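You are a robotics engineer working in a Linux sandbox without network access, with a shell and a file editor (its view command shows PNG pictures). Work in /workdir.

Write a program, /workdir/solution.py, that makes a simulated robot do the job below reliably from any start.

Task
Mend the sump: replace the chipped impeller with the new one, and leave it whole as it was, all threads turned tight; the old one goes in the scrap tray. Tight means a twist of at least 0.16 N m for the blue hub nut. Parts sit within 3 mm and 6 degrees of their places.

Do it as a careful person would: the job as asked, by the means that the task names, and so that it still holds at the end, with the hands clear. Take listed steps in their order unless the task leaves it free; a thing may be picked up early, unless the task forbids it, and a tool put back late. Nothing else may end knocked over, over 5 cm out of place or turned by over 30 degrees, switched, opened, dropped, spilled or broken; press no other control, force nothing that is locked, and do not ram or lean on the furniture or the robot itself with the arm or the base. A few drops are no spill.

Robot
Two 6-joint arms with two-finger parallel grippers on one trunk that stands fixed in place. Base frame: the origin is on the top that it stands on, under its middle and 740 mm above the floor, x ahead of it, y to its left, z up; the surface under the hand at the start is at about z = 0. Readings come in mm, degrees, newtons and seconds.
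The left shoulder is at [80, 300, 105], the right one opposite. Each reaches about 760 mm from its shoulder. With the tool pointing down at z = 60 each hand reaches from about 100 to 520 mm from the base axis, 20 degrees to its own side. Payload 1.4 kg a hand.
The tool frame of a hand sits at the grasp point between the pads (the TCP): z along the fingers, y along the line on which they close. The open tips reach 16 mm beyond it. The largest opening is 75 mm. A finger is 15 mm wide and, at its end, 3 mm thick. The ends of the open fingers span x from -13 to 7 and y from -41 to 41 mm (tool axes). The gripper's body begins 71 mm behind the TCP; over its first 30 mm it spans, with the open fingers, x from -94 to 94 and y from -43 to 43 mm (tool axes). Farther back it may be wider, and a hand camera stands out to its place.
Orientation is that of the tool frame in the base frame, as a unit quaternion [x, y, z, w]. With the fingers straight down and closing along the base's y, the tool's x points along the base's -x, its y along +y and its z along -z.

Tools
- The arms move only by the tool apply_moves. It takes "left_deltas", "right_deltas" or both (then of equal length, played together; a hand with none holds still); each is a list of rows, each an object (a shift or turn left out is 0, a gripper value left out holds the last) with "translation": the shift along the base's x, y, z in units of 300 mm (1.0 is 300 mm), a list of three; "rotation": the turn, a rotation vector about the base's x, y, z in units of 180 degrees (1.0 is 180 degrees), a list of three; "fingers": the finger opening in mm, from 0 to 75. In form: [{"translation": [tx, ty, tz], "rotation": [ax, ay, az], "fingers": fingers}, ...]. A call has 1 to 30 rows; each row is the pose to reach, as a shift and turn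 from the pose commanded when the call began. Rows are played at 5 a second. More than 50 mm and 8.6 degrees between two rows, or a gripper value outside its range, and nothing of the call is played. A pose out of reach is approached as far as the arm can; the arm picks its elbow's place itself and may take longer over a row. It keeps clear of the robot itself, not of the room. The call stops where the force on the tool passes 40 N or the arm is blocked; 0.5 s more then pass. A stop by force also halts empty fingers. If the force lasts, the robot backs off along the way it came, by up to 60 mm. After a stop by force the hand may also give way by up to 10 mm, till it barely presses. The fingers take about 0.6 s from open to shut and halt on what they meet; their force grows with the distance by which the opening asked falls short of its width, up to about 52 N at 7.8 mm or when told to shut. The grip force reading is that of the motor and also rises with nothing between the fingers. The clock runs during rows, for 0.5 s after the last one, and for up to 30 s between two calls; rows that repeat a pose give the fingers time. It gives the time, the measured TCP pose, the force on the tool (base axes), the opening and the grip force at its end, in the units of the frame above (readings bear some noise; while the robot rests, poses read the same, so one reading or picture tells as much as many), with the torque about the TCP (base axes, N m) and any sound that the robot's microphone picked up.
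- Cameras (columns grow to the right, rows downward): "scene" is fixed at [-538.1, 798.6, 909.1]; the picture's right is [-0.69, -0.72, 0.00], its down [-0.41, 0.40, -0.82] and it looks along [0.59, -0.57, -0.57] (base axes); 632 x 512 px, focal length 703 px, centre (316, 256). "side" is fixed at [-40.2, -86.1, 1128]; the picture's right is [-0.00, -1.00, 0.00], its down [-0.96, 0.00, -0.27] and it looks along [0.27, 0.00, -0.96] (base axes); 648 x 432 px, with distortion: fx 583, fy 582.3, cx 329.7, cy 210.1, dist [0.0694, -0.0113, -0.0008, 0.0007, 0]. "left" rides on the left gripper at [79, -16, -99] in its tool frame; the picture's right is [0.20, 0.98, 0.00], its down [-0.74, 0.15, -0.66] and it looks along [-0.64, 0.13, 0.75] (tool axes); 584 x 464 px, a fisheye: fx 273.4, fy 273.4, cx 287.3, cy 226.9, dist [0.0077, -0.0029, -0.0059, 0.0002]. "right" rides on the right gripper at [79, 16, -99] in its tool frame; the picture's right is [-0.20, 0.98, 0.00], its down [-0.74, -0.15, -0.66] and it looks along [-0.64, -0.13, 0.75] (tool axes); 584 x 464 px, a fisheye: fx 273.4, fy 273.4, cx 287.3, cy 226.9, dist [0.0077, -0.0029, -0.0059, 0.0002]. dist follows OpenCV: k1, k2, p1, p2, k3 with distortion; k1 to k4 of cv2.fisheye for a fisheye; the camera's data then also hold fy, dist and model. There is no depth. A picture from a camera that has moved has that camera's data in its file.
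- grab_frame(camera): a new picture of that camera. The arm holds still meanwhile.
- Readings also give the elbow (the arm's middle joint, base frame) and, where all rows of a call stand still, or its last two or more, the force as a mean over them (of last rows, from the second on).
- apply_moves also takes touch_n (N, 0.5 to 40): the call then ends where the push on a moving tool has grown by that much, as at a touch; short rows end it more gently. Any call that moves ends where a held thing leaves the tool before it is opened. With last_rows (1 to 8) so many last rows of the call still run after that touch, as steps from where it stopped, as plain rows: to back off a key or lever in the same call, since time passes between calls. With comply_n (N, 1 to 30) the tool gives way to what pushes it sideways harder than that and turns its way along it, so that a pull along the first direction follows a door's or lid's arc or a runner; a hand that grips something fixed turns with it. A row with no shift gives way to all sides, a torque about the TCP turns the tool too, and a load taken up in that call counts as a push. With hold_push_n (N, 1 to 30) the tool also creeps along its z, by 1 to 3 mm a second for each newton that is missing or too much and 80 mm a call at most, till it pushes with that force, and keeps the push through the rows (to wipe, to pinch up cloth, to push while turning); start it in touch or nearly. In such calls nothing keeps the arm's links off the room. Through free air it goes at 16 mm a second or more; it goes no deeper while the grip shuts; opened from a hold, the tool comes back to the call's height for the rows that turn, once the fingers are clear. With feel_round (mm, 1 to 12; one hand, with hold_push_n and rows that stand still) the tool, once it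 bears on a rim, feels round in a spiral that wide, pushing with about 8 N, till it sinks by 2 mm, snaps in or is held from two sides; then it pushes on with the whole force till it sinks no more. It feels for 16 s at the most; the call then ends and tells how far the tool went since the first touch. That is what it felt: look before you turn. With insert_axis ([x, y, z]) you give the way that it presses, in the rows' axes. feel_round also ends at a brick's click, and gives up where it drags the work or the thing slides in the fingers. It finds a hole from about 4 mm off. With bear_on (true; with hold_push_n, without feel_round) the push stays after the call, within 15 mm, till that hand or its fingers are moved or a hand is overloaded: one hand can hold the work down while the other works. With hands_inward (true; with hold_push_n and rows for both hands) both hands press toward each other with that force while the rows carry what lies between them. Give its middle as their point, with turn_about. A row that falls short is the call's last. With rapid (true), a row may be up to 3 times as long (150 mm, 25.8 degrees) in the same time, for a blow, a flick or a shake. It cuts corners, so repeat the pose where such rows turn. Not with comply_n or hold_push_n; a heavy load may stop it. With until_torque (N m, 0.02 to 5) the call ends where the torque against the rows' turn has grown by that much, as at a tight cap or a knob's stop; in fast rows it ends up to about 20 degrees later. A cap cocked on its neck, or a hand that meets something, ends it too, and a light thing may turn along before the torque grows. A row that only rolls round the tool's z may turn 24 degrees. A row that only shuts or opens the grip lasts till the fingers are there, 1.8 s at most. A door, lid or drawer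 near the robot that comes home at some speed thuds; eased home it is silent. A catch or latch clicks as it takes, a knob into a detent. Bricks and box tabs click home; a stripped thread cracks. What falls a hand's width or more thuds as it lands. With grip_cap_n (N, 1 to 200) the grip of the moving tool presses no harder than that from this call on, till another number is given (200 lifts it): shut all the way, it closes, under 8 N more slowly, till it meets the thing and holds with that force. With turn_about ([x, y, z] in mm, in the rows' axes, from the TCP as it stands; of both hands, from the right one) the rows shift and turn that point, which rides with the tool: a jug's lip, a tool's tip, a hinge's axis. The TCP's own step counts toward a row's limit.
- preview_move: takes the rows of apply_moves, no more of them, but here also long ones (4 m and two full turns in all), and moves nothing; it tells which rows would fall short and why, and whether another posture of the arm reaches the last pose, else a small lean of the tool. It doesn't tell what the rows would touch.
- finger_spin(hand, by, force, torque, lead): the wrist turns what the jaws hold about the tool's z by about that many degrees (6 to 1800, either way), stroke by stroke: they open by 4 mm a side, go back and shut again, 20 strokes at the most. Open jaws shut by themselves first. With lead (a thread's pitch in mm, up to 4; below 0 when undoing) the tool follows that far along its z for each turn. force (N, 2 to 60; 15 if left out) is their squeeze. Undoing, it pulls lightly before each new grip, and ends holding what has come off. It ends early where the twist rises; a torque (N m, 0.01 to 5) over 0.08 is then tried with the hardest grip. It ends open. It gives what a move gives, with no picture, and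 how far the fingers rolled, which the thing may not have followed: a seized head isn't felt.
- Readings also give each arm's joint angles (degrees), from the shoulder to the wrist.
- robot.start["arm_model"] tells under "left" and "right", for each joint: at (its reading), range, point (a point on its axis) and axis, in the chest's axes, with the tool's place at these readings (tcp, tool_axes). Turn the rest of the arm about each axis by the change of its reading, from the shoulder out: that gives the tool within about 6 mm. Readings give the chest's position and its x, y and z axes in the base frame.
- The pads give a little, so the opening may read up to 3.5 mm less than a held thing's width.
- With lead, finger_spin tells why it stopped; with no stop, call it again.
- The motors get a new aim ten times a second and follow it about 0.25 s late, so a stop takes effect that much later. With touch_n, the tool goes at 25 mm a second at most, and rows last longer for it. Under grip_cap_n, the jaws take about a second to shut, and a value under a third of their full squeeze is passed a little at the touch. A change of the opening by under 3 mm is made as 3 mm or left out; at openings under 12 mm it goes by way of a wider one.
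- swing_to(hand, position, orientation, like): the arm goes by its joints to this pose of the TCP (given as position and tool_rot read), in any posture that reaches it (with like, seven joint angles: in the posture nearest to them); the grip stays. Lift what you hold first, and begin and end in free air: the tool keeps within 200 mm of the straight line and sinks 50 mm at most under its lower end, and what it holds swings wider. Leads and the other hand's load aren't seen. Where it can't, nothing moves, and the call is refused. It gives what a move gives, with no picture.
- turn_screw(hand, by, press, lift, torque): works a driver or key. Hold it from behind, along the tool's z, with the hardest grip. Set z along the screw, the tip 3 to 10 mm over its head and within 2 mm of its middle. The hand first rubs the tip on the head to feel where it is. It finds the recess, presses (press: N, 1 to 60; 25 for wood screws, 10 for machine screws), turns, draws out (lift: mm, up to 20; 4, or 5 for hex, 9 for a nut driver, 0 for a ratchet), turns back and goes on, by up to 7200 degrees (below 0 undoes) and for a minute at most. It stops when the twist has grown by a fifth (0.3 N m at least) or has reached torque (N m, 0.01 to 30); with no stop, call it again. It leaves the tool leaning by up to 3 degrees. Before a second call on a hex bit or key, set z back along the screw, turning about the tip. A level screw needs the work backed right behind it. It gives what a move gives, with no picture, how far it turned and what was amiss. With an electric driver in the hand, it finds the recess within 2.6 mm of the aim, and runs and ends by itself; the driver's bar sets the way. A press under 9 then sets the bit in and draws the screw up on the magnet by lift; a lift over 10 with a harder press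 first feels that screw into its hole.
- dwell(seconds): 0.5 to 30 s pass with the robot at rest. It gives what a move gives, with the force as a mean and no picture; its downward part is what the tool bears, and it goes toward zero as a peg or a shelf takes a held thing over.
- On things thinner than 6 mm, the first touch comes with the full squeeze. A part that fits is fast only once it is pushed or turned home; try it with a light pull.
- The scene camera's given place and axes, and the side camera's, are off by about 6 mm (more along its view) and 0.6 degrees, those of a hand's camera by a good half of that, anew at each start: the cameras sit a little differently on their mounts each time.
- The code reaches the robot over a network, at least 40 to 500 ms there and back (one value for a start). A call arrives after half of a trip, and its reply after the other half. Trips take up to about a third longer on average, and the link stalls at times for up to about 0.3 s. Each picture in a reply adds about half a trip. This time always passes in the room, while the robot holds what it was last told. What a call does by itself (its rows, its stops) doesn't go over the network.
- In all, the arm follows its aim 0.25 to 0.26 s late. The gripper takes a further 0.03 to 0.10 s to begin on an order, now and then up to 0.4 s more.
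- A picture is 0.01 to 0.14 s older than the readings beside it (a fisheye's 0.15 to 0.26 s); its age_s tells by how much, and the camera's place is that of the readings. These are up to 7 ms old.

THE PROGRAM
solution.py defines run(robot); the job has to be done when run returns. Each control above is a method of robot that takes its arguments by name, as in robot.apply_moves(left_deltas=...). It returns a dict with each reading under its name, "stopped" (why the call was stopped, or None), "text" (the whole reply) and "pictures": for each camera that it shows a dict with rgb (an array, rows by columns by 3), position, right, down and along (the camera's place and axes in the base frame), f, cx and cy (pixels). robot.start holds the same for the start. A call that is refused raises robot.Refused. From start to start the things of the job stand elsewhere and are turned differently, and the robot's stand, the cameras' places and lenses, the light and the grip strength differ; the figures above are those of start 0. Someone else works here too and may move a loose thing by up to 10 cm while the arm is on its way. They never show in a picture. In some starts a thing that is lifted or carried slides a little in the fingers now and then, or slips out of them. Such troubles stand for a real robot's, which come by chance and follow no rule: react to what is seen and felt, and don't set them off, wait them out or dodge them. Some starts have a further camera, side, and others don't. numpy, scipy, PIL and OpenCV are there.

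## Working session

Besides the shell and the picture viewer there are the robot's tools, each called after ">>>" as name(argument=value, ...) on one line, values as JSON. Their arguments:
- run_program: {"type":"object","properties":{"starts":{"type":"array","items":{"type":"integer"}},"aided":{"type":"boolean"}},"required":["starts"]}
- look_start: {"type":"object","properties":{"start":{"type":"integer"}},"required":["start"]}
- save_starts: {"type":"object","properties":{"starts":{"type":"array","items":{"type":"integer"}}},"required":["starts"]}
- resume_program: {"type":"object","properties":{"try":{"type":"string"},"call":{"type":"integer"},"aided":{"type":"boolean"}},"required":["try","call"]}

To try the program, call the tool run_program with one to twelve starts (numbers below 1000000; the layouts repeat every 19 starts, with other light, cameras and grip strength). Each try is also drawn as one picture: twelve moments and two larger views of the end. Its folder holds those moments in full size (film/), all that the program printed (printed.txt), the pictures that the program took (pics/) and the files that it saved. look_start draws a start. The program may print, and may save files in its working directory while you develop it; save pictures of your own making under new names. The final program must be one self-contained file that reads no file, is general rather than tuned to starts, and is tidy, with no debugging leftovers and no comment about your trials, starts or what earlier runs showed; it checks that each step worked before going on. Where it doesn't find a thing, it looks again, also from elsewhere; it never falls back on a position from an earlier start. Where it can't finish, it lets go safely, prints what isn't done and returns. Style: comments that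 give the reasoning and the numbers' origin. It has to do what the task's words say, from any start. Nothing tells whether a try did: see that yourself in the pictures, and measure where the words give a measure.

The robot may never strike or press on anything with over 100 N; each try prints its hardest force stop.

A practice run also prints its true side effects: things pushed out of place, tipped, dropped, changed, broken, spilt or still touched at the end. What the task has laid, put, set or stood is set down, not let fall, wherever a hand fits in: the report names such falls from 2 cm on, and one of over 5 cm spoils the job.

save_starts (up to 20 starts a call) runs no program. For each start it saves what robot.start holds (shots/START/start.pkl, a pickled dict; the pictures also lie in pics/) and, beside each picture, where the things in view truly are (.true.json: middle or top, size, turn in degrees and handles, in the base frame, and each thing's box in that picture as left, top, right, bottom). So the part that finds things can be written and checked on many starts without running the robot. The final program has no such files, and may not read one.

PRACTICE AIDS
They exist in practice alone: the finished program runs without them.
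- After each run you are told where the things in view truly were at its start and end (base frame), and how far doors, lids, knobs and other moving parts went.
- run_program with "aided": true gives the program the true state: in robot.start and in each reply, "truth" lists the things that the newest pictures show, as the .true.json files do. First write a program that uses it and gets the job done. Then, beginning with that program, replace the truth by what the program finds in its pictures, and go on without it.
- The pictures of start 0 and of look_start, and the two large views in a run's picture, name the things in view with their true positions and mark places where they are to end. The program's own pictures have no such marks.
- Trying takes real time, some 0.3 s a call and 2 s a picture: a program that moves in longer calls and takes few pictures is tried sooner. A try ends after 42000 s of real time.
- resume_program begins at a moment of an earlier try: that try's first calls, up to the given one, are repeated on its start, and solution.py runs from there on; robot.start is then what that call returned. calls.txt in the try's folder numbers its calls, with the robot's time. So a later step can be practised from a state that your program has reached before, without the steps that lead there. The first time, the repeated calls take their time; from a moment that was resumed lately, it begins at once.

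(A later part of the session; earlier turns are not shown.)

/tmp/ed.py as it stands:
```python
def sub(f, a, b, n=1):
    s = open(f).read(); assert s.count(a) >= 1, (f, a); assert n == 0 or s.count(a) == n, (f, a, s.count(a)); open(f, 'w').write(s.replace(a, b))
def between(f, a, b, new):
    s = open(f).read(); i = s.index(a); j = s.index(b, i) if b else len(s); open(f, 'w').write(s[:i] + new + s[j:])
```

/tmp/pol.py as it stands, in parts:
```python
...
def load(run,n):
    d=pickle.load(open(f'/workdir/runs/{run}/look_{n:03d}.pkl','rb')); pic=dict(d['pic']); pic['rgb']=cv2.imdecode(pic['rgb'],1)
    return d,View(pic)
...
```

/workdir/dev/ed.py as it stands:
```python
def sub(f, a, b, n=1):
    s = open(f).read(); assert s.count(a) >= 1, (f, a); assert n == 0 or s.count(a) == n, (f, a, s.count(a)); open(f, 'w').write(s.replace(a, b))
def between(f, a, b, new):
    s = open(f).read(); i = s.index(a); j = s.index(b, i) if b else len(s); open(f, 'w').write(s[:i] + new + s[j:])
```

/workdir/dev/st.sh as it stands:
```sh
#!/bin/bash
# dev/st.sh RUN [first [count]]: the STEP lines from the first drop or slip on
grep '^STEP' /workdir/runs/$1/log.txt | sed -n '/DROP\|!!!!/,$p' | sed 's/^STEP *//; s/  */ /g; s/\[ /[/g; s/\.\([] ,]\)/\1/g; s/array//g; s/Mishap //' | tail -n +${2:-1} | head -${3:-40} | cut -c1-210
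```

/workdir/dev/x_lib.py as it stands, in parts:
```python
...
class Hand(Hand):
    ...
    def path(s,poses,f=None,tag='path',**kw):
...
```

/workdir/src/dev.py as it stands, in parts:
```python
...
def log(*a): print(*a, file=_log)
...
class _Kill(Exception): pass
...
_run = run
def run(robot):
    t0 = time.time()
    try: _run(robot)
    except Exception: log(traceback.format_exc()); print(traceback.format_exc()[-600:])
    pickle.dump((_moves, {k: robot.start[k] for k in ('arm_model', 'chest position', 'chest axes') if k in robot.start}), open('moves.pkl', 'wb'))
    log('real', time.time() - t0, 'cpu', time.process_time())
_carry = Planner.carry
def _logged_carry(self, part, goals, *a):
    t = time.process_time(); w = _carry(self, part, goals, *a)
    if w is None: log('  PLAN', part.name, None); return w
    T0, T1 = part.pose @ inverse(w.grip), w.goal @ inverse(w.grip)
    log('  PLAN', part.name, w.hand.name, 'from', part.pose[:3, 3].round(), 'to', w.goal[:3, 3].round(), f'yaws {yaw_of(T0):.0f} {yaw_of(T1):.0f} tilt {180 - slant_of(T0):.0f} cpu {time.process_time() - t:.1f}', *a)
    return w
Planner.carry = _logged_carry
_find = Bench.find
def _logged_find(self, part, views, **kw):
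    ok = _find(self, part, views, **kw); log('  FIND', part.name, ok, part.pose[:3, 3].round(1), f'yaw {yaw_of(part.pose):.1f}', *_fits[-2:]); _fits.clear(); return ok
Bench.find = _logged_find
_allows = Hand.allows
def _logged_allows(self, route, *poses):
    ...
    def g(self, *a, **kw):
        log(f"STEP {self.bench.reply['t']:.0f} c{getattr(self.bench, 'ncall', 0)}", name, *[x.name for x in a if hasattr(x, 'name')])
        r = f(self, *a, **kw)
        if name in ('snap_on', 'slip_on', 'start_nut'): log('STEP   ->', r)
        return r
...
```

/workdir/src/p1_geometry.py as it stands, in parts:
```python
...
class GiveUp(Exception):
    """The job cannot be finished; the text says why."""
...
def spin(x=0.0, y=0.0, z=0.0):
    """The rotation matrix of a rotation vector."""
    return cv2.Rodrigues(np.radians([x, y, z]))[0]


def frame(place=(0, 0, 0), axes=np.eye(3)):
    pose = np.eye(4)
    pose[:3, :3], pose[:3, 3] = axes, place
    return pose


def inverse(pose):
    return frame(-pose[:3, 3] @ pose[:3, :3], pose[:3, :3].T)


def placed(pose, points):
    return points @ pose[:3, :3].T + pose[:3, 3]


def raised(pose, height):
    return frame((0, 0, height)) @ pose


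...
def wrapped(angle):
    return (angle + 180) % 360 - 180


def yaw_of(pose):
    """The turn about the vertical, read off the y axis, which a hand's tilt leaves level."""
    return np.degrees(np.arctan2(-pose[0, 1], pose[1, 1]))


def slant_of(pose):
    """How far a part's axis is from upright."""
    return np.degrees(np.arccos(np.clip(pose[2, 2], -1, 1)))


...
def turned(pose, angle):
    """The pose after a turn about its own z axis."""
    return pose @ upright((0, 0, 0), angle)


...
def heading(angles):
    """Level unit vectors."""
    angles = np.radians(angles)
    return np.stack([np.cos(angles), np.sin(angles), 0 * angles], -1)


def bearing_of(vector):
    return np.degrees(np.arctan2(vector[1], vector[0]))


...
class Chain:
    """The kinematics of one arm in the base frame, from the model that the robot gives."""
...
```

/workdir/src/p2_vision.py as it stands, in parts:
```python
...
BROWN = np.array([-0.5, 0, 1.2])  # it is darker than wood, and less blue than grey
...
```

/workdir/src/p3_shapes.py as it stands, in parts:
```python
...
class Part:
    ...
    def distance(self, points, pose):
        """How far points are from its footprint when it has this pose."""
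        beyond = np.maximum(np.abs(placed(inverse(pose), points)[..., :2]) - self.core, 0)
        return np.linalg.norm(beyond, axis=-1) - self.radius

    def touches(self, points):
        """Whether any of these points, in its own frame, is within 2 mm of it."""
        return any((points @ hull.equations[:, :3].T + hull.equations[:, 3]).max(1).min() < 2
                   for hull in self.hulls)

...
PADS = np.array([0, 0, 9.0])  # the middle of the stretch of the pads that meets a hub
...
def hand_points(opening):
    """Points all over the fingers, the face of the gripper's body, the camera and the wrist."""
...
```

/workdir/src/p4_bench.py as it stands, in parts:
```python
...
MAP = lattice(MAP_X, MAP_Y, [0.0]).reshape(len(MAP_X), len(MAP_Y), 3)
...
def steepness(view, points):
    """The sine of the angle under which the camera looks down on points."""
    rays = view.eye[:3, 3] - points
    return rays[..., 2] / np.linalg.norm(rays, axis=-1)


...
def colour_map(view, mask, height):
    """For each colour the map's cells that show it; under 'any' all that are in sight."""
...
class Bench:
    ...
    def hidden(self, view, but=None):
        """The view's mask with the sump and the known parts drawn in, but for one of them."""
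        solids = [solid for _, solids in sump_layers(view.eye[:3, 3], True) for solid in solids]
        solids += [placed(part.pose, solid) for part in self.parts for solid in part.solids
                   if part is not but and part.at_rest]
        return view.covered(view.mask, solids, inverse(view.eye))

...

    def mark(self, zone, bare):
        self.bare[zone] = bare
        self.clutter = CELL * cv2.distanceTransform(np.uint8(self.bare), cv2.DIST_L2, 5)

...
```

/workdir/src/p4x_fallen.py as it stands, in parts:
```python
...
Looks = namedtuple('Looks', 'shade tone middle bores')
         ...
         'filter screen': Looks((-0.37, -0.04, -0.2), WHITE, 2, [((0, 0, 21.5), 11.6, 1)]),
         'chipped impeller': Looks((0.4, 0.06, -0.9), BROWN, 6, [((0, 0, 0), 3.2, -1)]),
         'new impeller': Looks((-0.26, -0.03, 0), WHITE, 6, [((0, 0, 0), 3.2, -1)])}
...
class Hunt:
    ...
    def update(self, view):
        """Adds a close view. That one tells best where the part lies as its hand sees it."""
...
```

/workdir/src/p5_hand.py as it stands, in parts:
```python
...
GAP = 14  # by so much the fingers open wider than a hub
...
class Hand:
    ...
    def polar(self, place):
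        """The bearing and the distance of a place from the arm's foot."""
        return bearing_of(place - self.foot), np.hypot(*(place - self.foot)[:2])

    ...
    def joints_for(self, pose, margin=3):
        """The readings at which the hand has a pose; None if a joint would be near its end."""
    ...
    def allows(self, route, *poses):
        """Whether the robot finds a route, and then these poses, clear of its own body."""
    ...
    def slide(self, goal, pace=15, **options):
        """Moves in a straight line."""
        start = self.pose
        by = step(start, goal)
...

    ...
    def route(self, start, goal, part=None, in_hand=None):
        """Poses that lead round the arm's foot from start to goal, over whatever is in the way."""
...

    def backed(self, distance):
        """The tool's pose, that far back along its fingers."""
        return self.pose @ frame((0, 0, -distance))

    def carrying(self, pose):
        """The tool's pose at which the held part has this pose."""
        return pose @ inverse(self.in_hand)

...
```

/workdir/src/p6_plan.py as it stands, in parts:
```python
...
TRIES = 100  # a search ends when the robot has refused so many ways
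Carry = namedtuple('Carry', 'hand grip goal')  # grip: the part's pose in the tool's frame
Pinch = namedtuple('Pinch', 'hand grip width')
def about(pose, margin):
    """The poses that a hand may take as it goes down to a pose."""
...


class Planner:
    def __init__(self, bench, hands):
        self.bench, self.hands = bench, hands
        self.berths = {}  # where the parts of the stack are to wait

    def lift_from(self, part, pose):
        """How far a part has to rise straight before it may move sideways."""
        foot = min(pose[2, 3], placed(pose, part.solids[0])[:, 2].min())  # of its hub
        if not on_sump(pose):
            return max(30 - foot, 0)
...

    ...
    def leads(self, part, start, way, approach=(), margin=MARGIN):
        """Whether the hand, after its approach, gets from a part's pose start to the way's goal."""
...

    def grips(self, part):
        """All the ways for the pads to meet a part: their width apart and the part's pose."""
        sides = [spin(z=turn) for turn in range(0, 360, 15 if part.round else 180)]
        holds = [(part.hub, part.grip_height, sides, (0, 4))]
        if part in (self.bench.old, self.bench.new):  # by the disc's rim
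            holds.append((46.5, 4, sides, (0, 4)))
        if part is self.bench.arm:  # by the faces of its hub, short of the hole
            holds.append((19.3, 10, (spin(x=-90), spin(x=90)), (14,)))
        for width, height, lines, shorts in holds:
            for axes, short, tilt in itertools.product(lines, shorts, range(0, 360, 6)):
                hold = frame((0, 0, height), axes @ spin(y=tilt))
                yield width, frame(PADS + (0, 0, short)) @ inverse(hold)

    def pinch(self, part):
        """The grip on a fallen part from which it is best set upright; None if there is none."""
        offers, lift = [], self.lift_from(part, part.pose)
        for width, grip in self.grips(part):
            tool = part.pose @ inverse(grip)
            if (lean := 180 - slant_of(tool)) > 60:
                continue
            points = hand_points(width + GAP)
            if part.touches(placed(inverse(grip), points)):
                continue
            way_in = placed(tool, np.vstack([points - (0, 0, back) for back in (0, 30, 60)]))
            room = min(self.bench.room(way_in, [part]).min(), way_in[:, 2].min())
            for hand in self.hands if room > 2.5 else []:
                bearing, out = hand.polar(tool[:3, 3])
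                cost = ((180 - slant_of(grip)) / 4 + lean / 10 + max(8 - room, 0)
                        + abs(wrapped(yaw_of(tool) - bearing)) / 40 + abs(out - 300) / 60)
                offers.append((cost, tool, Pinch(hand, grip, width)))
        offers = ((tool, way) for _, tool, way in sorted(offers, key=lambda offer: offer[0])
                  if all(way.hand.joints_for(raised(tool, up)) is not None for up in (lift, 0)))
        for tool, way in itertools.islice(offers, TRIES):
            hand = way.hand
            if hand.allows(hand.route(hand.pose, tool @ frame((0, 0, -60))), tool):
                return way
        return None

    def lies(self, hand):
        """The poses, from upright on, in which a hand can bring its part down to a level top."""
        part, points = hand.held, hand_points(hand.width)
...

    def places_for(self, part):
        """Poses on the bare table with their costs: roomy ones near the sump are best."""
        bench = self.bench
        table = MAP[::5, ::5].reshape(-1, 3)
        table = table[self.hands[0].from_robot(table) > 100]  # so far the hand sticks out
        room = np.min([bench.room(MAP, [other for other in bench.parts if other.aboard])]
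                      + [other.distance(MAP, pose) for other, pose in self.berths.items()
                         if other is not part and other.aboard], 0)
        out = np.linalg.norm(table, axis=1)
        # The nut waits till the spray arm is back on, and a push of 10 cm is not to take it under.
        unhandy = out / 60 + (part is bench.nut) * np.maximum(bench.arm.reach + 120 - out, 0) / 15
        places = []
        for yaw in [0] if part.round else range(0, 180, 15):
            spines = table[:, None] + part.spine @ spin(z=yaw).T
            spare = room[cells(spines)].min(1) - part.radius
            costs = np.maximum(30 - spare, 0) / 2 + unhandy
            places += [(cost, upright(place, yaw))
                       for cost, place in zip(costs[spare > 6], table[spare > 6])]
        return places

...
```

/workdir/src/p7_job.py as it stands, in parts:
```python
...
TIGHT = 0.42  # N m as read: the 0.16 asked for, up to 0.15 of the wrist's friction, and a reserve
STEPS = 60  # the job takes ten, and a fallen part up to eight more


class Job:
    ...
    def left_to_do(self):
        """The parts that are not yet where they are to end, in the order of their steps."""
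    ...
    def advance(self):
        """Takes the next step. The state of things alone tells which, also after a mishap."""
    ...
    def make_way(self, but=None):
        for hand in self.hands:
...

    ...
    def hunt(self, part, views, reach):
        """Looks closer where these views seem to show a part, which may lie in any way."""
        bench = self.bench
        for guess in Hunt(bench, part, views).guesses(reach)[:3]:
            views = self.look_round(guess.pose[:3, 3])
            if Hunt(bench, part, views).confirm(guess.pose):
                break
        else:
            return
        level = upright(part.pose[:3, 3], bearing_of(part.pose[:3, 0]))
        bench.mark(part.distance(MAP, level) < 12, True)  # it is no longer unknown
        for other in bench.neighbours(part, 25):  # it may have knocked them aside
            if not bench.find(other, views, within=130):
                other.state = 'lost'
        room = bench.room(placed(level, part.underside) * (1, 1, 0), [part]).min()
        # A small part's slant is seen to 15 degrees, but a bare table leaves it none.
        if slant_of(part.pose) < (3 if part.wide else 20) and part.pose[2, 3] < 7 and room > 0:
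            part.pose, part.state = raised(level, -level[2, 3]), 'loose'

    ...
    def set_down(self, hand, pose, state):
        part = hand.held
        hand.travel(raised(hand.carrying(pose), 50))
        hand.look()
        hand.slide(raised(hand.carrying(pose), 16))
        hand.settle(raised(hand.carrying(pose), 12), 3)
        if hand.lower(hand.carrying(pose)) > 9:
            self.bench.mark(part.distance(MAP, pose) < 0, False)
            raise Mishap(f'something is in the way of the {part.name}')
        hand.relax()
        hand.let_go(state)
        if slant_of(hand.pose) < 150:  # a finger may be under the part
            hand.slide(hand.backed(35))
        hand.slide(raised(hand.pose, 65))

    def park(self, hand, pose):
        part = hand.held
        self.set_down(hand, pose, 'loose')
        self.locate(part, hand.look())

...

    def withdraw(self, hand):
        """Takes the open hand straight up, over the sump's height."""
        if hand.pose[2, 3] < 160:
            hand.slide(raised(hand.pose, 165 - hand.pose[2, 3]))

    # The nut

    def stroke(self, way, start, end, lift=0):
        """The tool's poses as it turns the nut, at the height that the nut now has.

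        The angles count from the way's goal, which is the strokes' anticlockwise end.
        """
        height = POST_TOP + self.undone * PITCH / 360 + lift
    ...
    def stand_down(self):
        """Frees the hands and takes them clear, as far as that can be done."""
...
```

```bash
cd /workdir; cat > /tmp/e.py <<'E'
exec(open('/workdir/dev/ed.py').read())
f='/workdir/src/p4x_fallen.py'
sub(f,"Looks((0.4, 0.06, -0.9), BROWN","Looks((0.52, 0.1, -0.75), BROWN")
f='/workdir/src/p6_plan.py'
sub(f,'''class Planner:
''','''def way_out(tool):
    """The poses by which a hand leaves what it has set down: aslant, a finger may be under it."""
    backed = [tool @ frame((0, 0, -35))] if slant_of(tool) < 150 else []
    return backed + [raised([tool, *backed][-1], 65)]


class Planner:
''')
between(f,"    def grips(self, part):","    def places_for(",'''    def grips(self, part):
        """All the ways for the pads to meet a part: their width apart and the part's pose."""
        sides = [spin(z=turn) for turn in range(0, 360, 15 if part.round else 180)]
        faces = [spin(x=-90), spin(x=90)]
        # A hold: the width, the place between the pads, the closing lines, how far they stop short.
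        holds = [(part.hub, (0, 0, part.grip_height), sides, (0, 4))]
        if part in (self.bench.old, self.bench.new):  # by the disc's rim
            holds.append((46.5, (0, 0, 4), sides, (0, 4)))
        if part is self.bench.arm:  # by its hub's faces, short of the hole, or by a blade
            holds.append((19.3, (0, 0, 10), faces, (14,)))
            for along in -58, 58:
                holds += [(36, (along, 0, 7), sides, (0, 4)), (13.5, (along, 0, 7), faces, (6,))]
        for width, place, lines, shorts in holds:
            for axes, short, tilt in itertools.product(lines, shorts, range(0, 360, 6)):
                hold = frame(place, axes @ spin(y=tilt))
                yield width, frame(PADS + (0, 0, short)) @ inverse(hold)

    def lies(self, part, grip, width):
        """The poses, from upright on, in which a hand can bring a part down to a level top."""
        # A round part turns over about the closing line, the spray arm about its length.
        axis = grip[1, :3] if part.round else np.array([1, 0, 0])
        points = placed(inverse(grip), hand_points(width))
        # Let go beyond 110 degrees, a part falls on its head. An impeller does so from 75 on,
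        # unless it is laid on its rim and its hub.
        impeller = part in (self.bench.old, self.bench.new)
        for slant in [*range(0, 66, 5), 135] if impeller else range(0, 111, 5):
            for signed in {slant, -slant} if slant < 195 - slant_of(grip) else []:
                lie = frame(axes=spin(*axis * signed))
                foot, gap = (placed(lie, cloud)[:, 2].min() for cloud in (part.corners, points))
                if gap > foot - 6:  # it may fall by 1 cm
                    yield raised(lie, max(-foot, 4 - gap))

    def pinch(self, part):
        """The grip on a fallen part from which it is best set upright; None if there is none."""
        offers, lift = [], self.lift_from(part, part.pose)
        for width, grip in self.grips(part):
            tool = part.pose @ inverse(grip)
            if (lean := 180 - slant_of(tool)) > 60:
                continue
            points = hand_points(width + GAP)
            way_in = placed(tool, np.vstack([points - (0, 0, back) for back in (0, 30, 60)]))
            if way_in[:, 2].min() < 2.5 or part.touches(placed(inverse(grip), points)):
                continue
            room = min(self.bench.room(way_in, [part]).min(), way_in[:, 2].min())
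            lie = next(self.lies(part, grip, width), None)
            for hand in self.hands if room > 2.5 and lie is not None else []:
                bearing, out = hand.polar(tool[:3, 3])
                cost = (slant_of(lie) / 5 + (180 - slant_of(grip)) / 8 + lean / 10
                        + max(8 - room, 0) + abs(inverse(grip)[0, 3]) / 10 * part.wide
                        + abs(wrapped(yaw_of(tool) - bearing)) / 40 + abs(out - 300) / 60)
                offers.append((cost, tool, Pinch(hand, grip, width)))
        offers = ((tool, way) for _, tool, way in sorted(offers, key=lambda offer: offer[0])
                  if all(way.hand.joints_for(raised(tool, up)) is not None for up in (lift, 0)))
        for tool, way in itertools.islice(offers, TRIES):
            hand = way.hand
            if hand.allows(hand.route(hand.pose, tool @ frame((0, 0, -60))), *about(tool, 3),
                           raised(tool, lift)):
                return way
        return None

    def drop_off(self, hand):
        """A pose on the table for the part in a hand, as upright as the hand can lean."""
        part = hand.held
        offers = sorted(self.offers(hand, self.places_for(part)), key=lambda offer: offer[0])
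        # The best places lie side by side, so ever more are skipped.
        places = [offers[int(k) - 1][1] for k in np.unique(np.geomspace(1, len(offers), 400) // 1)]
        for lie in self.lies(part, hand.in_hand, hand.width):
            grip = hand.in_hand @ inverse(lie)
            ways = (Carry(hand, hand.in_hand, turned(place, turn) @ lie) for place in places
                    for turns in [self.turns(hand, part, place, grip)]
                    for turn in sorted(turns, key=turns.get)[:2])
            for way in itertools.islice(ways, TRIES // 2):
                if (self.leads(part, hand.held_pose, way)
                        and hand.allows([], *way_out(hand.carrying(way.goal)))):
                    return way.goal
        raise GiveUp(f'there is no room on the table for the {part.name}')

''')
sub(f,"""                         if other is not part and other.aboard], 0)
""","""                         if other is not part and other.aboard]
                      + [other.distance(MAP, other.pose) - 40 for other in bench.parts
                         if other.state == 'lost'], 0)
""")
f='/workdir/src/p5_hand.py'
between(f,"    def backed(self, distance):","    def carrying(","")
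f='/workdir/src/p7_job.py'
between(f,"        if slant_of(hand.pose) < 150:  # a finger","\n    def park(",'''        for pose in way_out(hand.pose):
            hand.slide(pose)
''')
between(f,"    def withdraw(self, hand):","    # The nut",'''    def withdraw(self, hand):
        """Takes the open hand up over the sump's height; away from the robot, too, if it must."""
        start = hand.pose
        if start[2, 3] < 160:
            away = heading(bearing_of(start[:3, 3] + hand.origin))
            for aside in 0, 50, 100, 200:
                shift = aside * away + (0, 0, 165 - start[2, 3])
                if hand.allows([], *(frame(shift * share) @ start for share in (0.1, 0.4, 1))):
                    return hand.slide(frame(shift) @ start)
            hand.slide(raised(start, shift[2]))

''')
sub(f,"        bench.mark(part.distance(MAP, level) < 12, True)  # it is no longer unknown\n","        bench.chart_round(part, level, views)\n")
sub(f,"STEPS = 60  # the job takes ten, and a fallen part up to eight more","STEPS = 60  # the job takes ten, and a fallen part up to eight more\nMISHAPS = 15  # so many of them may go wrong")
between(f,"def run(robot):",None,'''def run(robot):
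    job, mishaps = Job(robot), 0
    for _ in range(STEPS):
        try:
            job.advance()
        except (Mishap, robot.Refused) as mishap:
            print(f'That went wrong: {mishap}.')
            mishaps += 1
        except Exception as reason:  # whatever it is, nothing may stay in the hands
            print(f'Giving up: {reason}.')
            break
        if job.done:
            print('The sump is mended.')
            return
        if mishaps == MISHAPS:
            break
    job.stand_down()
    print('Not in its place, or not fast:', ', '.join(part.name for part in job.left_to_do()))
''')
f='/workdir/src/p4_bench.py'
sub(f,"    def mark(self, zone, bare):",'''    def chart_round(self, part, pose, views):
        """Takes a part that was found, and the wood that steep views show round it, for bare."""
        wooden = np.any([colour_map(view, self.hidden(view), 0)['wood']
                         & (steepness(view, MAP) > 0.75) for view in views], 0)
        wooden = cv2.morphologyEx(np.uint8(wooden), cv2.MORPH_OPEN, np.ones((5, 5))) > 0
        self.mark(part.distance(MAP, pose) < np.where(wooden, 80, 12), True)

    def mark(self, zone, bare):''')
E
python3 /tmp/e.py; cd src; ./mk.sh dev.py d_rec.py; awk 'length>100{print FILENAME": "FNR}' p*.py; grep -n 'way_out' p7_job.py
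cat > /workdir/dev/planoff.py <<'E'
# offline planning from a dumped state; previews always pass
exec(open('/workdir/dev/hunt.py').read())
def job_at(run,t):
    class R:
        start=pickle.load(open(f'/workdir/runs/{run}/start.pkl','rb'))
        def preview_move(**k): return {'text':''}
    job=Job(R); s=pickle.load(open(f'/workdir/runs/{run}/state_{t}.pkl','rb')); b=job.bench; named={p.name:p for p in b.parts}
    vars(job).update(s['job']); vars(b).update(s['bench'])
    for n,(st,pose) in s['parts'].items(): named[n].state,named[n].pose=st,pose
    job.planner.berths={named[n]:v for n,v in s['berths'].items()}
    b.reply=dict(b.reply)
    for h,d in zip(job.hands,s['hands']):
        vars(h).update(d); h.held=named.get(d['held']); q=np.zeros(7); q[Chain.MOVING]=h.aim; b.reply[f'{h.name}_joint angles']=q
    return job
def pretend(job,part,way):
    h=way.hand; tool=raised(part.pose@inverse(way.grip),job.planner.lift_from(part,part.pose))
    q=np.zeros(7); q[Chain.MOVING]=h.joints_for(tool); h.aim=q[Chain.MOVING]; job.bench.reply[f'{h.name}_joint angles']=q; job.bench.reply[f'{h.name}_grip_width']=way.width
    h.held,h.in_hand,h.width,part.state=part,way.grip,way.width,'held'
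E
cat > /tmp/p.py <<'E'
exec(open('/workdir/dev/planoff.py').read())
for run in sorted(glob.glob('/workdir/runs/042_*')+glob.glob('/workdir/runs/039_start[47]')):
    run=os.path.basename(run)
    for l in open(f'/workdir/runs/{run}/log.txt'):
        m=re.match(r'STEP (\d+) c\d+ retrieve (spray arm)',l)
        if m:
            job=job_at(run,m[1]); p=job.bench.arm; t=time.time(); w=job.planner.pinch(p); t1=time.time()
            s=f'{run} {m[1]} {p.pose[:3,3].round()} sl {slant_of(p.pose):.0f} -> '
            if w:
                s+=f'{w.hand.name} w {w.width} at {inverse(w.grip)[:3,3].round()} lean {180-slant_of(p.pose@inverse(w.grip)):.0f} {t1-t:.0f}s'
                pretend(job,p,w)
                try: g=job.planner.drop_off(w.hand); s+=f' drop {g[:3,3].round()} sl {slant_of(g):.0f} {time.time()-t1:.0f}s'
                except GiveUp as e: s+=f' {e} {time.time()-t1:.0f}s'
            print(s)
E
python3 /tmp/p.py
```

```text
281:        for pose in way_out(hand.pose):
490:            for way_out in self.empty, self.unload:
493:                        way_out(hand)
039_start4 506 [-140.   51.   20.] sl 177 -> right w 41.3 at [ 0.  0. -2.] lean 3 0s drop [-165.  180.   34.] sl 105 1s
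039_start4 601 [-133.   70.   20.] sl 82 -> right w 19.3 at [ -2. -23.  10.] lean 12 0s drop [ -60. -150.   12.] sl 35 3s
039_start4 685 [-190.   74.   20.] sl 179 -> right w 36 at [-54.   0.  -5.] lean 18 0s drop [ 15. 225.  34.] sl 105 1s
039_start4 747 [-190.   74.   20.] sl 179 -> right w 36 at [-54.   0.  -5.] lean 18 1s drop [-150.  -75.   34.] sl 105 1s
039_start7 476 [192.  98.  -3.] sl 0 -> 
039_start7 523 [192.  98.  -3.] sl 0 -> 
042_start10 1548 [-19. 211.  22.] sl 173 -> left w 41.3 at [ 0.  0. -2.] lean 7 0s drop [150. 210.  34.] sl 105 0s
042_start10 1646 [ 44. 124.  20.] sl 177 -> left w 36 at [-62.   0.  -5.] lean 18 0s drop [120. 150.  34.] sl 105 0s
042_start10 1693 [ 44. 124.  20.] sl 177 -> left w 36 at [-62.   0.  -5.] lean 18 0s drop [120. 150.  34.] sl 105 0s
042_start2 376 [-1.  0. 94.] sl 1 -> left w 41.3 at [-0.  0. 24.] lean 1 0s drop [135. 150.   0.] sl 0 0s
042_start4 526 [-124.   38.   59.] sl 26 -> left w 41.3 at [-0.  0. 24.] lean 26 0s drop [-90. 150.   0.] sl 0 0s
042_start7 476 [144. 101.  20.] sl 177 -> left w 41.3 at [ 0.  0. -2.] lean 3 0s drop [240.  45.  34.] sl 105 0s
```

```bash
cd /workdir; cat > /tmp/e.py <<'E'
exec(open('/workdir/dev/ed.py').read())
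f='/workdir/src/p6_plan.py'
between(f,"        # The best places lie side by side","        for lie in self.lies(part, hand","""        # The best places lie side by side, so a sample of the others is tried, too.
        places = [place for _, place in offers[:100] + offers[100::1 + len(offers) // 300]]
""")
f='/workdir/src/p7_job.py'
between(f,"            for way_out in self.empty, self.unload:","            self.make_way()\n\n    def unload","""            for means in self.empty, self.unload:
                with contextlib.suppress(Exception):
                    if hand.held:
                        means(hand)
        with contextlib.suppress(Exception):
""")
E
python3 /tmp/e.py; cd src; ./mk.sh dev.py d_rec.py; tar czf ../dev/bak/src_043.tgz *.py mk.sh
```

```text
(no output)
```

>>> run_program(starts=[0,1,2,6,7,10,11], aided=true)

```text
start 0: the program ran to its end; ended at 1562 s after 907 calls; force stops 0; side effects: none; picture: runs/043_start0/film.png
truly, at the start (base frame, mm): new impeller middle [83.0, 150.0, 11.0], turned 133.0 degrees; filter screen middle [283.0, 60.0, 83.0], turned -90.0 degrees; spare spray arm middle [283.0, 60.0, 104.0], turned -90.0 degrees; blue hub nut middle [283.0, 60.0, 125.0], turned -90.0 degrees; scrap tray top [314.0, -146.0, 4.0], turned 109.0 degrees; sump leaflet middle [506.0, -240.0, 133.0], turned -89.0 degrees; white key cap middle [348.0, 450.0, 14.0], turned -95.0 degrees; scrap tray middle [314.0, -146.0, 13.0], turned -71.0 degrees; purple key cap middle [348.0, 510.0, 14.0], turned -85.0 degrees; panel fascia middle [233.0, 475.0, 21.0], turned -92.0 degrees; thumb nut middle [418.0, 540.0, 8.0], turned -90.0 degrees; red key cap middle [348.0, 570.0, 14.0], turned -100.0 degrees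; thumb nut middle [418.0, 610.0, 8.0], turned -90.0 degrees; green key cap middle [348.0, 630.0, 14.0], turned -80.0 degrees; grey bonnet middle [173.0, -600.0, 30.0], turned -90.0 degrees
truly, at the end (base frame, mm): new impeller middle [283.0, 14.0, 58.0], turned 41.0 degrees; filter screen middle [284.0, 60.0, 83.0], turned -89.0 degrees; spare spray arm middle [284.0, 60.0, 104.0], turned -90.0 degrees; blue hub nut middle [283.0, 60.0, 125.0], turned 33.0 degrees; chipped impeller middle [314.0, -146.0, 15.0], turned 4.0 degrees; scrap tray top [314.0, -146.0, 4.0], turned 109.0 degrees; panel fascia middle [233.0, 475.0, 21.0], turned -92.0 degrees; white key cap middle [348.0, 450.0, 14.0], turned -95.0 degrees; purple key cap middle [348.0, 510.0, 14.0], turned -85.0 degrees; sump leaflet middle [506.0, -240.0, 133.0], turned -89.0 degrees; scrap tray middle [314.0, -146.0, 13.0], turned -71.0 degrees; red key cap middle [348.0, 570.0, 14.0], turned -100.0 degrees; thumb nut middle [418.0, 540.0, 8.0], turned -90.0 degrees; grey bonnet middle [173.0, -600.0, 30.0], turned -90.0 degrees; green key cap middle [348.0, 630.0, 14.0], turned -80.0 degrees; thumb nut middle [418.0, 610.0, 8.0], turned -90.0 degrees
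That went wrong: dev dropped the chipped impeller.
That went wrong: the fingers missed the new impeller.
That went wrong: dev dropped the new impeller.
That went wrong: dev dropped the hub nut.
The sump is mended.

start 1: the program ran to its end; ended at 1186 s after 687 calls; force stops 0; side effects: impeller worn was dropped, not set down; picture: runs/043_start1/film.png
truly, at the start (base frame, mm): new impeller middle [311.0, 137.0, 11.0], turned -41.0 degrees; filter screen middle [233.0, -40.0, 83.0], turned -90.0 degrees; spare spray arm middle [233.0, -40.0, 104.0], turned -90.0 degrees; blue hub nut middle [233.0, -40.0, 125.0], turned -90.0 degrees; scrap tray top [238.0, -238.0, 4.0], turned 103.0 degrees; scrap tray middle [238.0, -238.0, 13.0], turned -77.0 degrees; white key cap middle [298.0, 350.0, 14.0], turned -95.0 degrees; sump leaflet middle [478.0, -366.0, 133.0], turned -86.0 degrees; thumb nut middle [368.0, 440.0, 8.0], turned -90.0 degrees; purple key cap middle [298.0, 410.0, 14.0], turned -85.0 degrees; red key cap middle [298.0, 470.0, 14.0], turned -100.0 degrees; thumb nut middle [368.0, 510.0, 8.0], turned -90.0 degrees; panel fascia middle [183.0, 375.0, 21.0], turned -92.0 degrees; green key cap middle [298.0, 530.0, 14.0], turned -80.0 degrees; panel leaflet middle [522.0, 700.0, 133.0], turned -90.0 degrees
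truly, at the end (base frame, mm): new impeller middle [233.0, -86.0, 58.0], turned 5.0 degrees; debris cup middle [233.0, 6.0, 57.0], turned -90.0 degrees; filter screen middle [234.0, -40.0, 83.0], turned -90.0 degrees; spare spray arm middle [233.0, -41.0, 104.0], turned -90.0 degrees; blue hub nut middle [233.0, -40.0, 125.0], turned 59.0 degrees; chipped impeller middle [257.0, -247.0, 15.0], turned -90.0 degrees; scrap tray top [238.0, -238.0, 4.0], turned 103.0 degrees; white key cap middle [298.0, 350.0, 14.0], turned -95.0 degrees; purple key cap middle [298.0, 410.0, 14.0], turned -85.0 degrees; panel fascia middle [183.0, 375.0, 21.0], turned -92.0 degrees; red key cap middle [298.0, 470.0, 14.0], turned -100.0 degrees; scrap tray middle [238.0, -238.0, 13.0], turned -77.0 degrees; thumb nut middle [368.0, 440.0, 8.0], turned -90.0 degrees; sump leaflet middle [478.0, -366.0, 133.0], turned -86.0 degrees; green key cap middle [298.0, 530.0, 14.0], turned -80.0 degrees; thumb nut middle [368.0, 510.0, 8.0], turned -90.0 degrees
That went wrong: dev dropped the chipped impeller.
That went wrong: dev dropped the hub nut.
The sump is mended.

start 2: the program ran to its end; ended at 1515 s after 957 calls; force stops 0; side effects: none; picture: runs/043_start2/film.png
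truly, at the start (base frame, mm): new impeller middle [248.0, 273.0, 11.0], turned 157.0 degrees; filter screen middle [283.0, 60.0, 83.0], turned -90.0 degrees; spare spray arm middle [283.0, 60.0, 104.0], turned -90.0 degrees; blue hub nut middle [283.0, 60.0, 125.0], turned -90.0 degrees; scrap tray top [245.0, -247.0, 4.0], turned 63.0 degrees; sump leaflet middle [552.0, -264.0, 133.0], turned -86.0 degrees; white key cap middle [348.0, 450.0, 14.0], turned -95.0 degrees; scrap tray middle [245.0, -247.0, 13.0], turned -117.0 degrees; purple key cap middle [348.0, 510.0, 14.0], turned -85.0 degrees; panel fascia middle [233.0, 475.0, 21.0], turned -92.0 degrees; thumb nut middle [418.0, 540.0, 8.0], turned -90.0 degrees; red key cap middle [348.0, 570.0, 14.0], turned -100.0 degrees; thumb nut middle [418.0, 610.0, 8.0], turned -90.0 degrees; green key cap middle [348.0, 630.0, 14.0], turned -80.0 degrees; grey bonnet middle [173.0, -600.0, 30.0], turned -90.0 degrees
truly, at the end (base frame, mm): new impeller middle [283.0, 14.0, 58.0], turned -122.0 degrees; filter screen middle [284.0, 60.0, 83.0], turned -90.0 degrees; spare spray arm middle [283.0, 60.0, 104.0], turned -90.0 degrees; blue hub nut middle [283.0, 60.0, 125.0], turned 14.0 degrees; chipped impeller middle [249.0, -248.0, 15.0], turned -87.0 degrees; scrap tray top [245.0, -247.0, 4.0], turned 63.0 degrees; white key cap middle [348.0, 450.0, 14.0], turned -95.0 degrees; panel fascia middle [233.0, 475.0, 21.0], turned -92.0 degrees; scrap tray middle [245.0, -247.0, 13.0], turned -117.0 degrees; purple key cap middle [348.0, 510.0, 14.0], turned -85.0 degrees; thumb nut middle [418.0, 540.0, 8.0], turned -90.0 degrees; sump leaflet middle [552.0, -264.0, 133.0], turned -86.0 degrees; grey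 bonnet middle [173.0, -600.0, 30.0], turned -90.0 degrees; green key cap middle [348.0, 630.0, 14.0], turned -80.0 degrees; thumb nut middle [418.0, 610.0, 8.0], turned -90.0 degrees; steel plunger middle [83.0, -618.0, 25.0], turned -90.0 degrees
That went wrong: dev dropped the spray arm.
That went wrong: dev dropped the new impeller.
That went wrong: dev dropped the filter screen.
That went wrong: dev dropped the hub nut.
The sump is mended.

start 6: the program ran to its end; ended at 1684 s after 973 calls; force stops 0; side effects: none; picture: runs/043_start6/film.png
truly, at the start (base frame, mm): new impeller middle [176.0, 212.0, 11.0], turned 53.0 degrees; filter screen middle [283.0, 60.0, 83.0], turned -90.0 degrees; spare spray arm middle [283.0, 60.0, 104.0], turned -90.0 degrees; blue hub nut middle [283.0, 60.0, 125.0], turned -90.0 degrees; scrap tray top [233.0, -224.0, 4.0], turned 61.0 degrees; sump leaflet middle [549.0, -280.0, 133.0], turned -88.0 degrees; white key cap middle [348.0, 450.0, 14.0], turned -95.0 degrees; scrap tray middle [233.0, -224.0, 13.0], turned -119.0 degrees; purple key cap middle [348.0, 510.0, 14.0], turned -85.0 degrees; panel fascia middle [233.0, 475.0, 21.0], turned -92.0 degrees; thumb nut middle [418.0, 540.0, 8.0], turned -90.0 degrees; red key cap middle [348.0, 570.0, 14.0], turned -100.0 degrees; thumb nut middle [418.0, 610.0, 8.0], turned -90.0 degrees; green key cap middle [348.0, 630.0, 14.0], turned -80.0 degrees; grey bonnet middle [173.0, -600.0, 30.0], turned -90.0 degrees
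truly, at the end (base frame, mm): new impeller middle [283.0, 14.0, 58.0], turned 69.0 degrees; filter screen middle [283.0, 60.0, 83.0], turned -90.0 degrees; spare spray arm middle [283.0, 59.0, 104.0], turned -90.0 degrees; blue hub nut middle [283.0, 60.0, 125.0], turned 83.0 degrees; chipped impeller middle [238.0, -222.0, 15.0], turned -168.0 degrees; scrap tray top [238.0, -220.0, 4.0], turned 61.0 degrees; panel fascia middle [233.0, 475.0, 21.0], turned -92.0 degrees; white key cap middle [348.0, 450.0, 14.0], turned -95.0 degrees; scrap tray middle [238.0, -220.0, 13.0], turned -119.0 degrees; purple key cap middle [348.0, 510.0, 14.0], turned -85.0 degrees; red key cap middle [348.0, 570.0, 14.0], turned -100.0 degrees; sump leaflet middle [549.0, -280.0, 133.0], turned -88.0 degrees; thumb nut middle [418.0, 540.0, 8.0], turned -90.0 degrees; grey bonnet middle [173.0, -600.0, 30.0], turned -90.0 degrees; green key cap middle [348.0, 630.0, 14.0], turned -80.0 degrees; thumb nut middle [418.0, 610.0, 8.0], turned -90.0 degrees
That went wrong: dev dropped the hub nut.
That went wrong: dev dropped the chipped impeller.
That went wrong: the chipped impeller is not where it was.
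That went wrong: dev dropped the filter screen.
The sump is mended.

start 7: the program ran to its end; ended at 900 s after 514 calls; force stops 0; side effects: none; picture: runs/043_start7/film.png
truly, at the start (base frame, mm): new impeller middle [224.0, 183.0, 11.0], turned -132.0 degrees; filter screen middle [233.0, 10.0, 83.0], turned -90.0 degrees; spare spray arm middle [233.0, 10.0, 104.0], turned -90.0 degrees; blue hub nut middle [233.0, 10.0, 125.0], turned -90.0 degrees; scrap tray top [234.0, -231.0, 4.0], turned 85.0 degrees; sump leaflet middle [478.0, -322.0, 133.0], turned -95.0 degrees; white key cap middle [298.0, 400.0, 14.0], turned -95.0 degrees; scrap tray middle [234.0, -231.0, 13.0], turned -95.0 degrees; purple key cap middle [298.0, 460.0, 14.0], turned -85.0 degrees; thumb nut middle [368.0, 490.0, 8.0], turned -90.0 degrees; panel fascia middle [183.0, 425.0, 21.0], turned -92.0 degrees; red key cap middle [298.0, 520.0, 14.0], turned -100.0 degrees; thumb nut middle [368.0, 560.0, 8.0], turned -90.0 degrees; green key cap middle [298.0, 580.0, 14.0], turned -80.0 degrees
truly, at the end (base frame, mm): new impeller middle [271.0, 38.0, 58.0], turned -71.0 degrees; debris cup middle [232.0, 56.0, 57.0], turned -89.0 degrees; filter screen middle [490.0, 428.0, 11.0], turned 44.0 degrees; spare spray arm middle [460.0, 124.0, 10.0], turned -70.0 degrees; blue hub nut middle [500.0, 179.0, 10.0], turned 23.0 degrees; chipped impeller middle [237.0, -231.0, 15.0], turned -74.0 degrees; scrap tray top [234.0, -231.0, 4.0], turned 85.0 degrees; white key cap middle [298.0, 400.0, 14.0], turned -95.0 degrees; panel fascia middle [183.0, 425.0, 21.0], turned -92.0 degrees; purple key cap middle [298.0, 460.0, 14.0], turned -85.0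 degrees; scrap tray middle [234.0, -231.0, 13.0], turned -95.0 degrees; sump leaflet middle [478.0, -322.0, 133.0], turned -95.0 degrees; red key cap middle [298.0, 520.0, 14.0], turned -100.0 degrees; thumb nut middle [368.0, 490.0, 8.0], turned -90.0 degrees; green key cap middle [298.0, 580.0, 14.0], turned -80.0 degrees; thumb nut middle [368.0, 560.0, 8.0], turned -90.0 degrees
That went wrong: dev dropped the hub nut.
That went wrong: dev dropped the spray arm.
That went wrong: something is in the way of the filter screen.
That went wrong: dev dropped the chipped impeller.
That went wrong: dev dropped the new impeller.
Giving up: neither hand can get at the new impeller.
Not in its place, or not fast: new impeller, filter screen, spray arm, hub nut

start 10: the program ran to its end; ended at 2020 s after 864 calls; force stops 0; side effects: none; picture: runs/043_start10/film.png
truly, at the start (base frame, mm): new impeller middle [159.0, 127.0, 11.0], turned 118.0 degrees; filter screen middle [233.0, -90.0, 83.0], turned -90.0 degrees; spare spray arm middle [233.0, -90.0, 104.0], turned -90.0 degrees; blue hub nut middle [233.0, -90.0, 125.0], turned -90.0 degrees; scrap tray top [238.0, -326.0, 4.0], turned 57.0 degrees; white key cap middle [298.0, 300.0, 14.0], turned -95.0 degrees; scrap tray middle [238.0, -326.0, 13.0], turned -123.0 degrees; thumb nut middle [368.0, 390.0, 8.0], turned -90.0 degrees; purple key cap middle [298.0, 360.0, 14.0], turned -85.0 degrees; sump leaflet middle [467.0, -324.0, 133.0], turned -85.0 degrees; red key cap middle [298.0, 420.0, 14.0], turned -100.0 degrees; thumb nut middle [368.0, 460.0, 8.0], turned -90.0 degrees; green key cap middle [298.0, 480.0, 14.0], turned -80.0 degrees; panel fascia middle [183.0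, 325.0, 21.0], turned -92.0 degrees; panel leaflet middle [522.0, 650.0, 133.0], turned -90.0 degrees
truly, at the end (base frame, mm): new impeller middle [237.0, 13.0, 16.0], turned 74.0 degrees; debris cup middle [233.0, -44.0, 57.0], turned -90.0 degrees; filter screen middle [247.0, -525.0, 11.0], turned 180.0 degrees; spare spray arm middle [323.0, 56.0, 10.0], turned 180.0 degrees; blue hub nut middle [306.0, -407.0, 10.0], turned -147.0 degrees; chipped impeller middle [236.0, -332.0, 15.0], turned -158.0 degrees; scrap tray top [238.0, -327.0, 4.0], turned 57.0 degrees; purple key cap middle [298.0, 360.0, 14.0], turned -85.0 degrees; white key cap middle [298.0, 300.0, 14.0], turned -95.0 degrees; red key cap middle [298.0, 420.0, 14.0], turned -100.0 degrees; scrap tray middle [238.0, -327.0, 13.0], turned -123.0 degrees; thumb nut middle [368.0, 390.0, 8.0], turned -90.0 degrees; panel fascia middle [183.0, 325.0, 21.0], turned -92.0 degrees; green key cap middle [298.0, 480.0, 14.0], turned -80.0 degrees; sump leaflet middle [467.0, -324.0, 133.0], turned -85.0 degrees; thumb nut middle [368.0, 460.0, 8.0], turned -90.0 degrees
That went wrong: dev dropped the chipped impeller.
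That went wrong: dev dropped the new impeller.
That went wrong: the new impeller is not where it was.
That went wrong: the new impeller is not where it was.
That went wrong: the new impeller is not where it was.
That went wrong: the new impeller is not where it was.
That went wrong: the new impeller is not where it was.
That went wrong: the new impeller is not where it was.
That went wrong: the new impeller is not where it was.
That went wrong: the new impeller is not where it was.
That went wrong: the new impeller is not where it was.
That went wrong: the new impeller is not where it was.
That went wrong: the new impeller is not where it was.
That went wrong: the new impeller is not where it was.
That went wrong: the new impeller is not where it was.
Not in its place, or not fast: new impeller, filter screen, spray arm, hub nut

start 11: the program ran to its end; ended at 1099 s after 605 calls; force stops 0; side effects: none; picture: runs/043_start11/film.png
truly, at the start (base frame, mm): new impeller middle [273.0, 170.0, 11.0], turned 82.0 degrees; filter screen middle [233.0, 10.0, 83.0], turned -90.0 degrees; spare spray arm middle [233.0, 10.0, 104.0], turned -90.0 degrees; blue hub nut middle [233.0, 10.0, 125.0], turned -90.0 degrees; scrap tray top [281.0, -179.0, 4.0], turned 96.0 degrees; sump leaflet middle [512.0, -341.0, 133.0], turned -89.0 degrees; white key cap middle [298.0, 400.0, 14.0], turned -95.0 degrees; scrap tray middle [281.0, -179.0, 13.0], turned -84.0 degrees; purple key cap middle [298.0, 460.0, 14.0], turned -85.0 degrees; thumb nut middle [368.0, 490.0, 8.0], turned -90.0 degrees; panel fascia middle [183.0, 425.0, 21.0], turned -92.0 degrees; red key cap middle [298.0, 520.0, 14.0], turned -100.0 degrees; thumb nut middle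 [368.0, 560.0, 8.0], turned -90.0 degrees; green key cap middle [298.0, 580.0, 14.0], turned -80.0 degrees
truly, at the end (base frame, mm): new impeller middle [233.0, -36.0, 58.0], turned 111.0 degrees; filter screen middle [233.0, 10.0, 83.0], turned -90.0 degrees; spare spray arm middle [233.0, 10.0, 104.0], turned -90.0 degrees; blue hub nut middle [233.0, 10.0, 125.0], turned 11.0 degrees; chipped impeller middle [282.0, -180.0, 15.0], turned -84.0 degrees; scrap tray top [281.0, -179.0, 4.0], turned 96.0 degrees; white key cap middle [298.0, 400.0, 14.0], turned -95.0 degrees; panel fascia middle [183.0, 425.0, 21.0], turned -92.0 degrees; scrap tray middle [281.0, -179.0, 13.0], turned -84.0 degrees; sump leaflet middle [512.0, -341.0, 133.0], turned -89.0 degrees; green key cap middle [298.0, 580.0, 14.0], turned -80.0 degrees; thumb nut middle [368.0, 560.0, 8.0], turned -90.0 degrees; grey bonnet middle [123.0, -650.0, 30.0], turned -90.0 degrees; steel plunger middle [33.0, -668.0, 25.0], turned -90.0 degrees; grey bonnet middle [123.0, -735.0, 30.0], turned -90.0 degrees; plunger block middle [33.0, -690.0, 8.0], turned -90.0 degrees
That went wrong: dev dropped the new impeller.
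The sump is mended.
```

```bash
cd /workdir; for s in 7 10; do echo "== $s"; dev/st.sh 043_start$s 1 400 | grep -v ' c[0-9]* \(retrieve\|search\|put_on\|scrap\|slip_on\|snap_on\)' | cut -c1-150 | sed -n '/DROP new/,$p' | head -12; done; dev/st.sh 043_start7 1 400 | grep -B12 -A3 'in the way' | cut -c1-120 | grep -v 'guesses\|ROUND'
```

```text
== 7
DROP new impeller from [11 -7 141]
825 !!!! dev dropped the new impeller
ROUND new impeller looks 65 67 truth [(([38, 28, 58]), -71.0, 138)]
guesses ['168 0.92 [38 29 58] sl 138', '53 0.54 [203 -133 57] sl 90', '34 0.42 [181 -173 2] sl 51']
ROUND new impeller looks 68 70 truth [(([38, 28, 58]), -71.0, 138)]
confirm (np.True_, '[38 29 58] sl 138')
pinch None
900 c364 clear_round new impeller
900 !!!! GiveUp neither hand can get at the new impeller
900 c364 stand_down
== 10
DROP new impeller from [-16 121 90]
779 !!!! dev dropped the new impeller
ROUND new impeller looks 50 52 truth [(([4, 103, 16]), 74.0, 12)]
guesses ['126 0.96 [4 104 14] sl 15', '36 0.43 [108 -44 44] sl 149', '28 0.46 [-83 299 20] sl 55']
ROUND new impeller looks 53 55 truth [(([4, 103, 16]), 74.0, 12)]
confirm (np.True_, '[3 103 15] sl 12')
pinch right w 14.8 phi 6
update (np.False_, '[3 103 14] sl 10', [(([4, 103, 16]), 74.0, 12)])
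873 !!!! the new impeller is not where it was
ROUND new impeller looks 57 59 truth [(([4, 103, 16]), 74.0, 12)]
guesses ['123 0.97 [3 104 15] sl 13', '121 0.96 [3 104 15] sl 14', '33 0.42 [167 -51 66] sl 68']
ROUND new impeller looks 60 62 truth [(([4, 103, 16]), 74.0, 12)]
confirm (np.True_, '[203 141 11] sl 3')
404 c160 take_off spray arm
DROP spray arm from [67 55 117]
441 !!!! dev dropped the spray arm
441 c177 search spray arm
confirm (np.True_, '[229 115 10] sl 1')
484 c190 take_off filter screen
524 !!!! something is in the way of the filter screen
524 c212 empty left
drop_off [283 450 24] sl 10
556 c224 search filter screen
```

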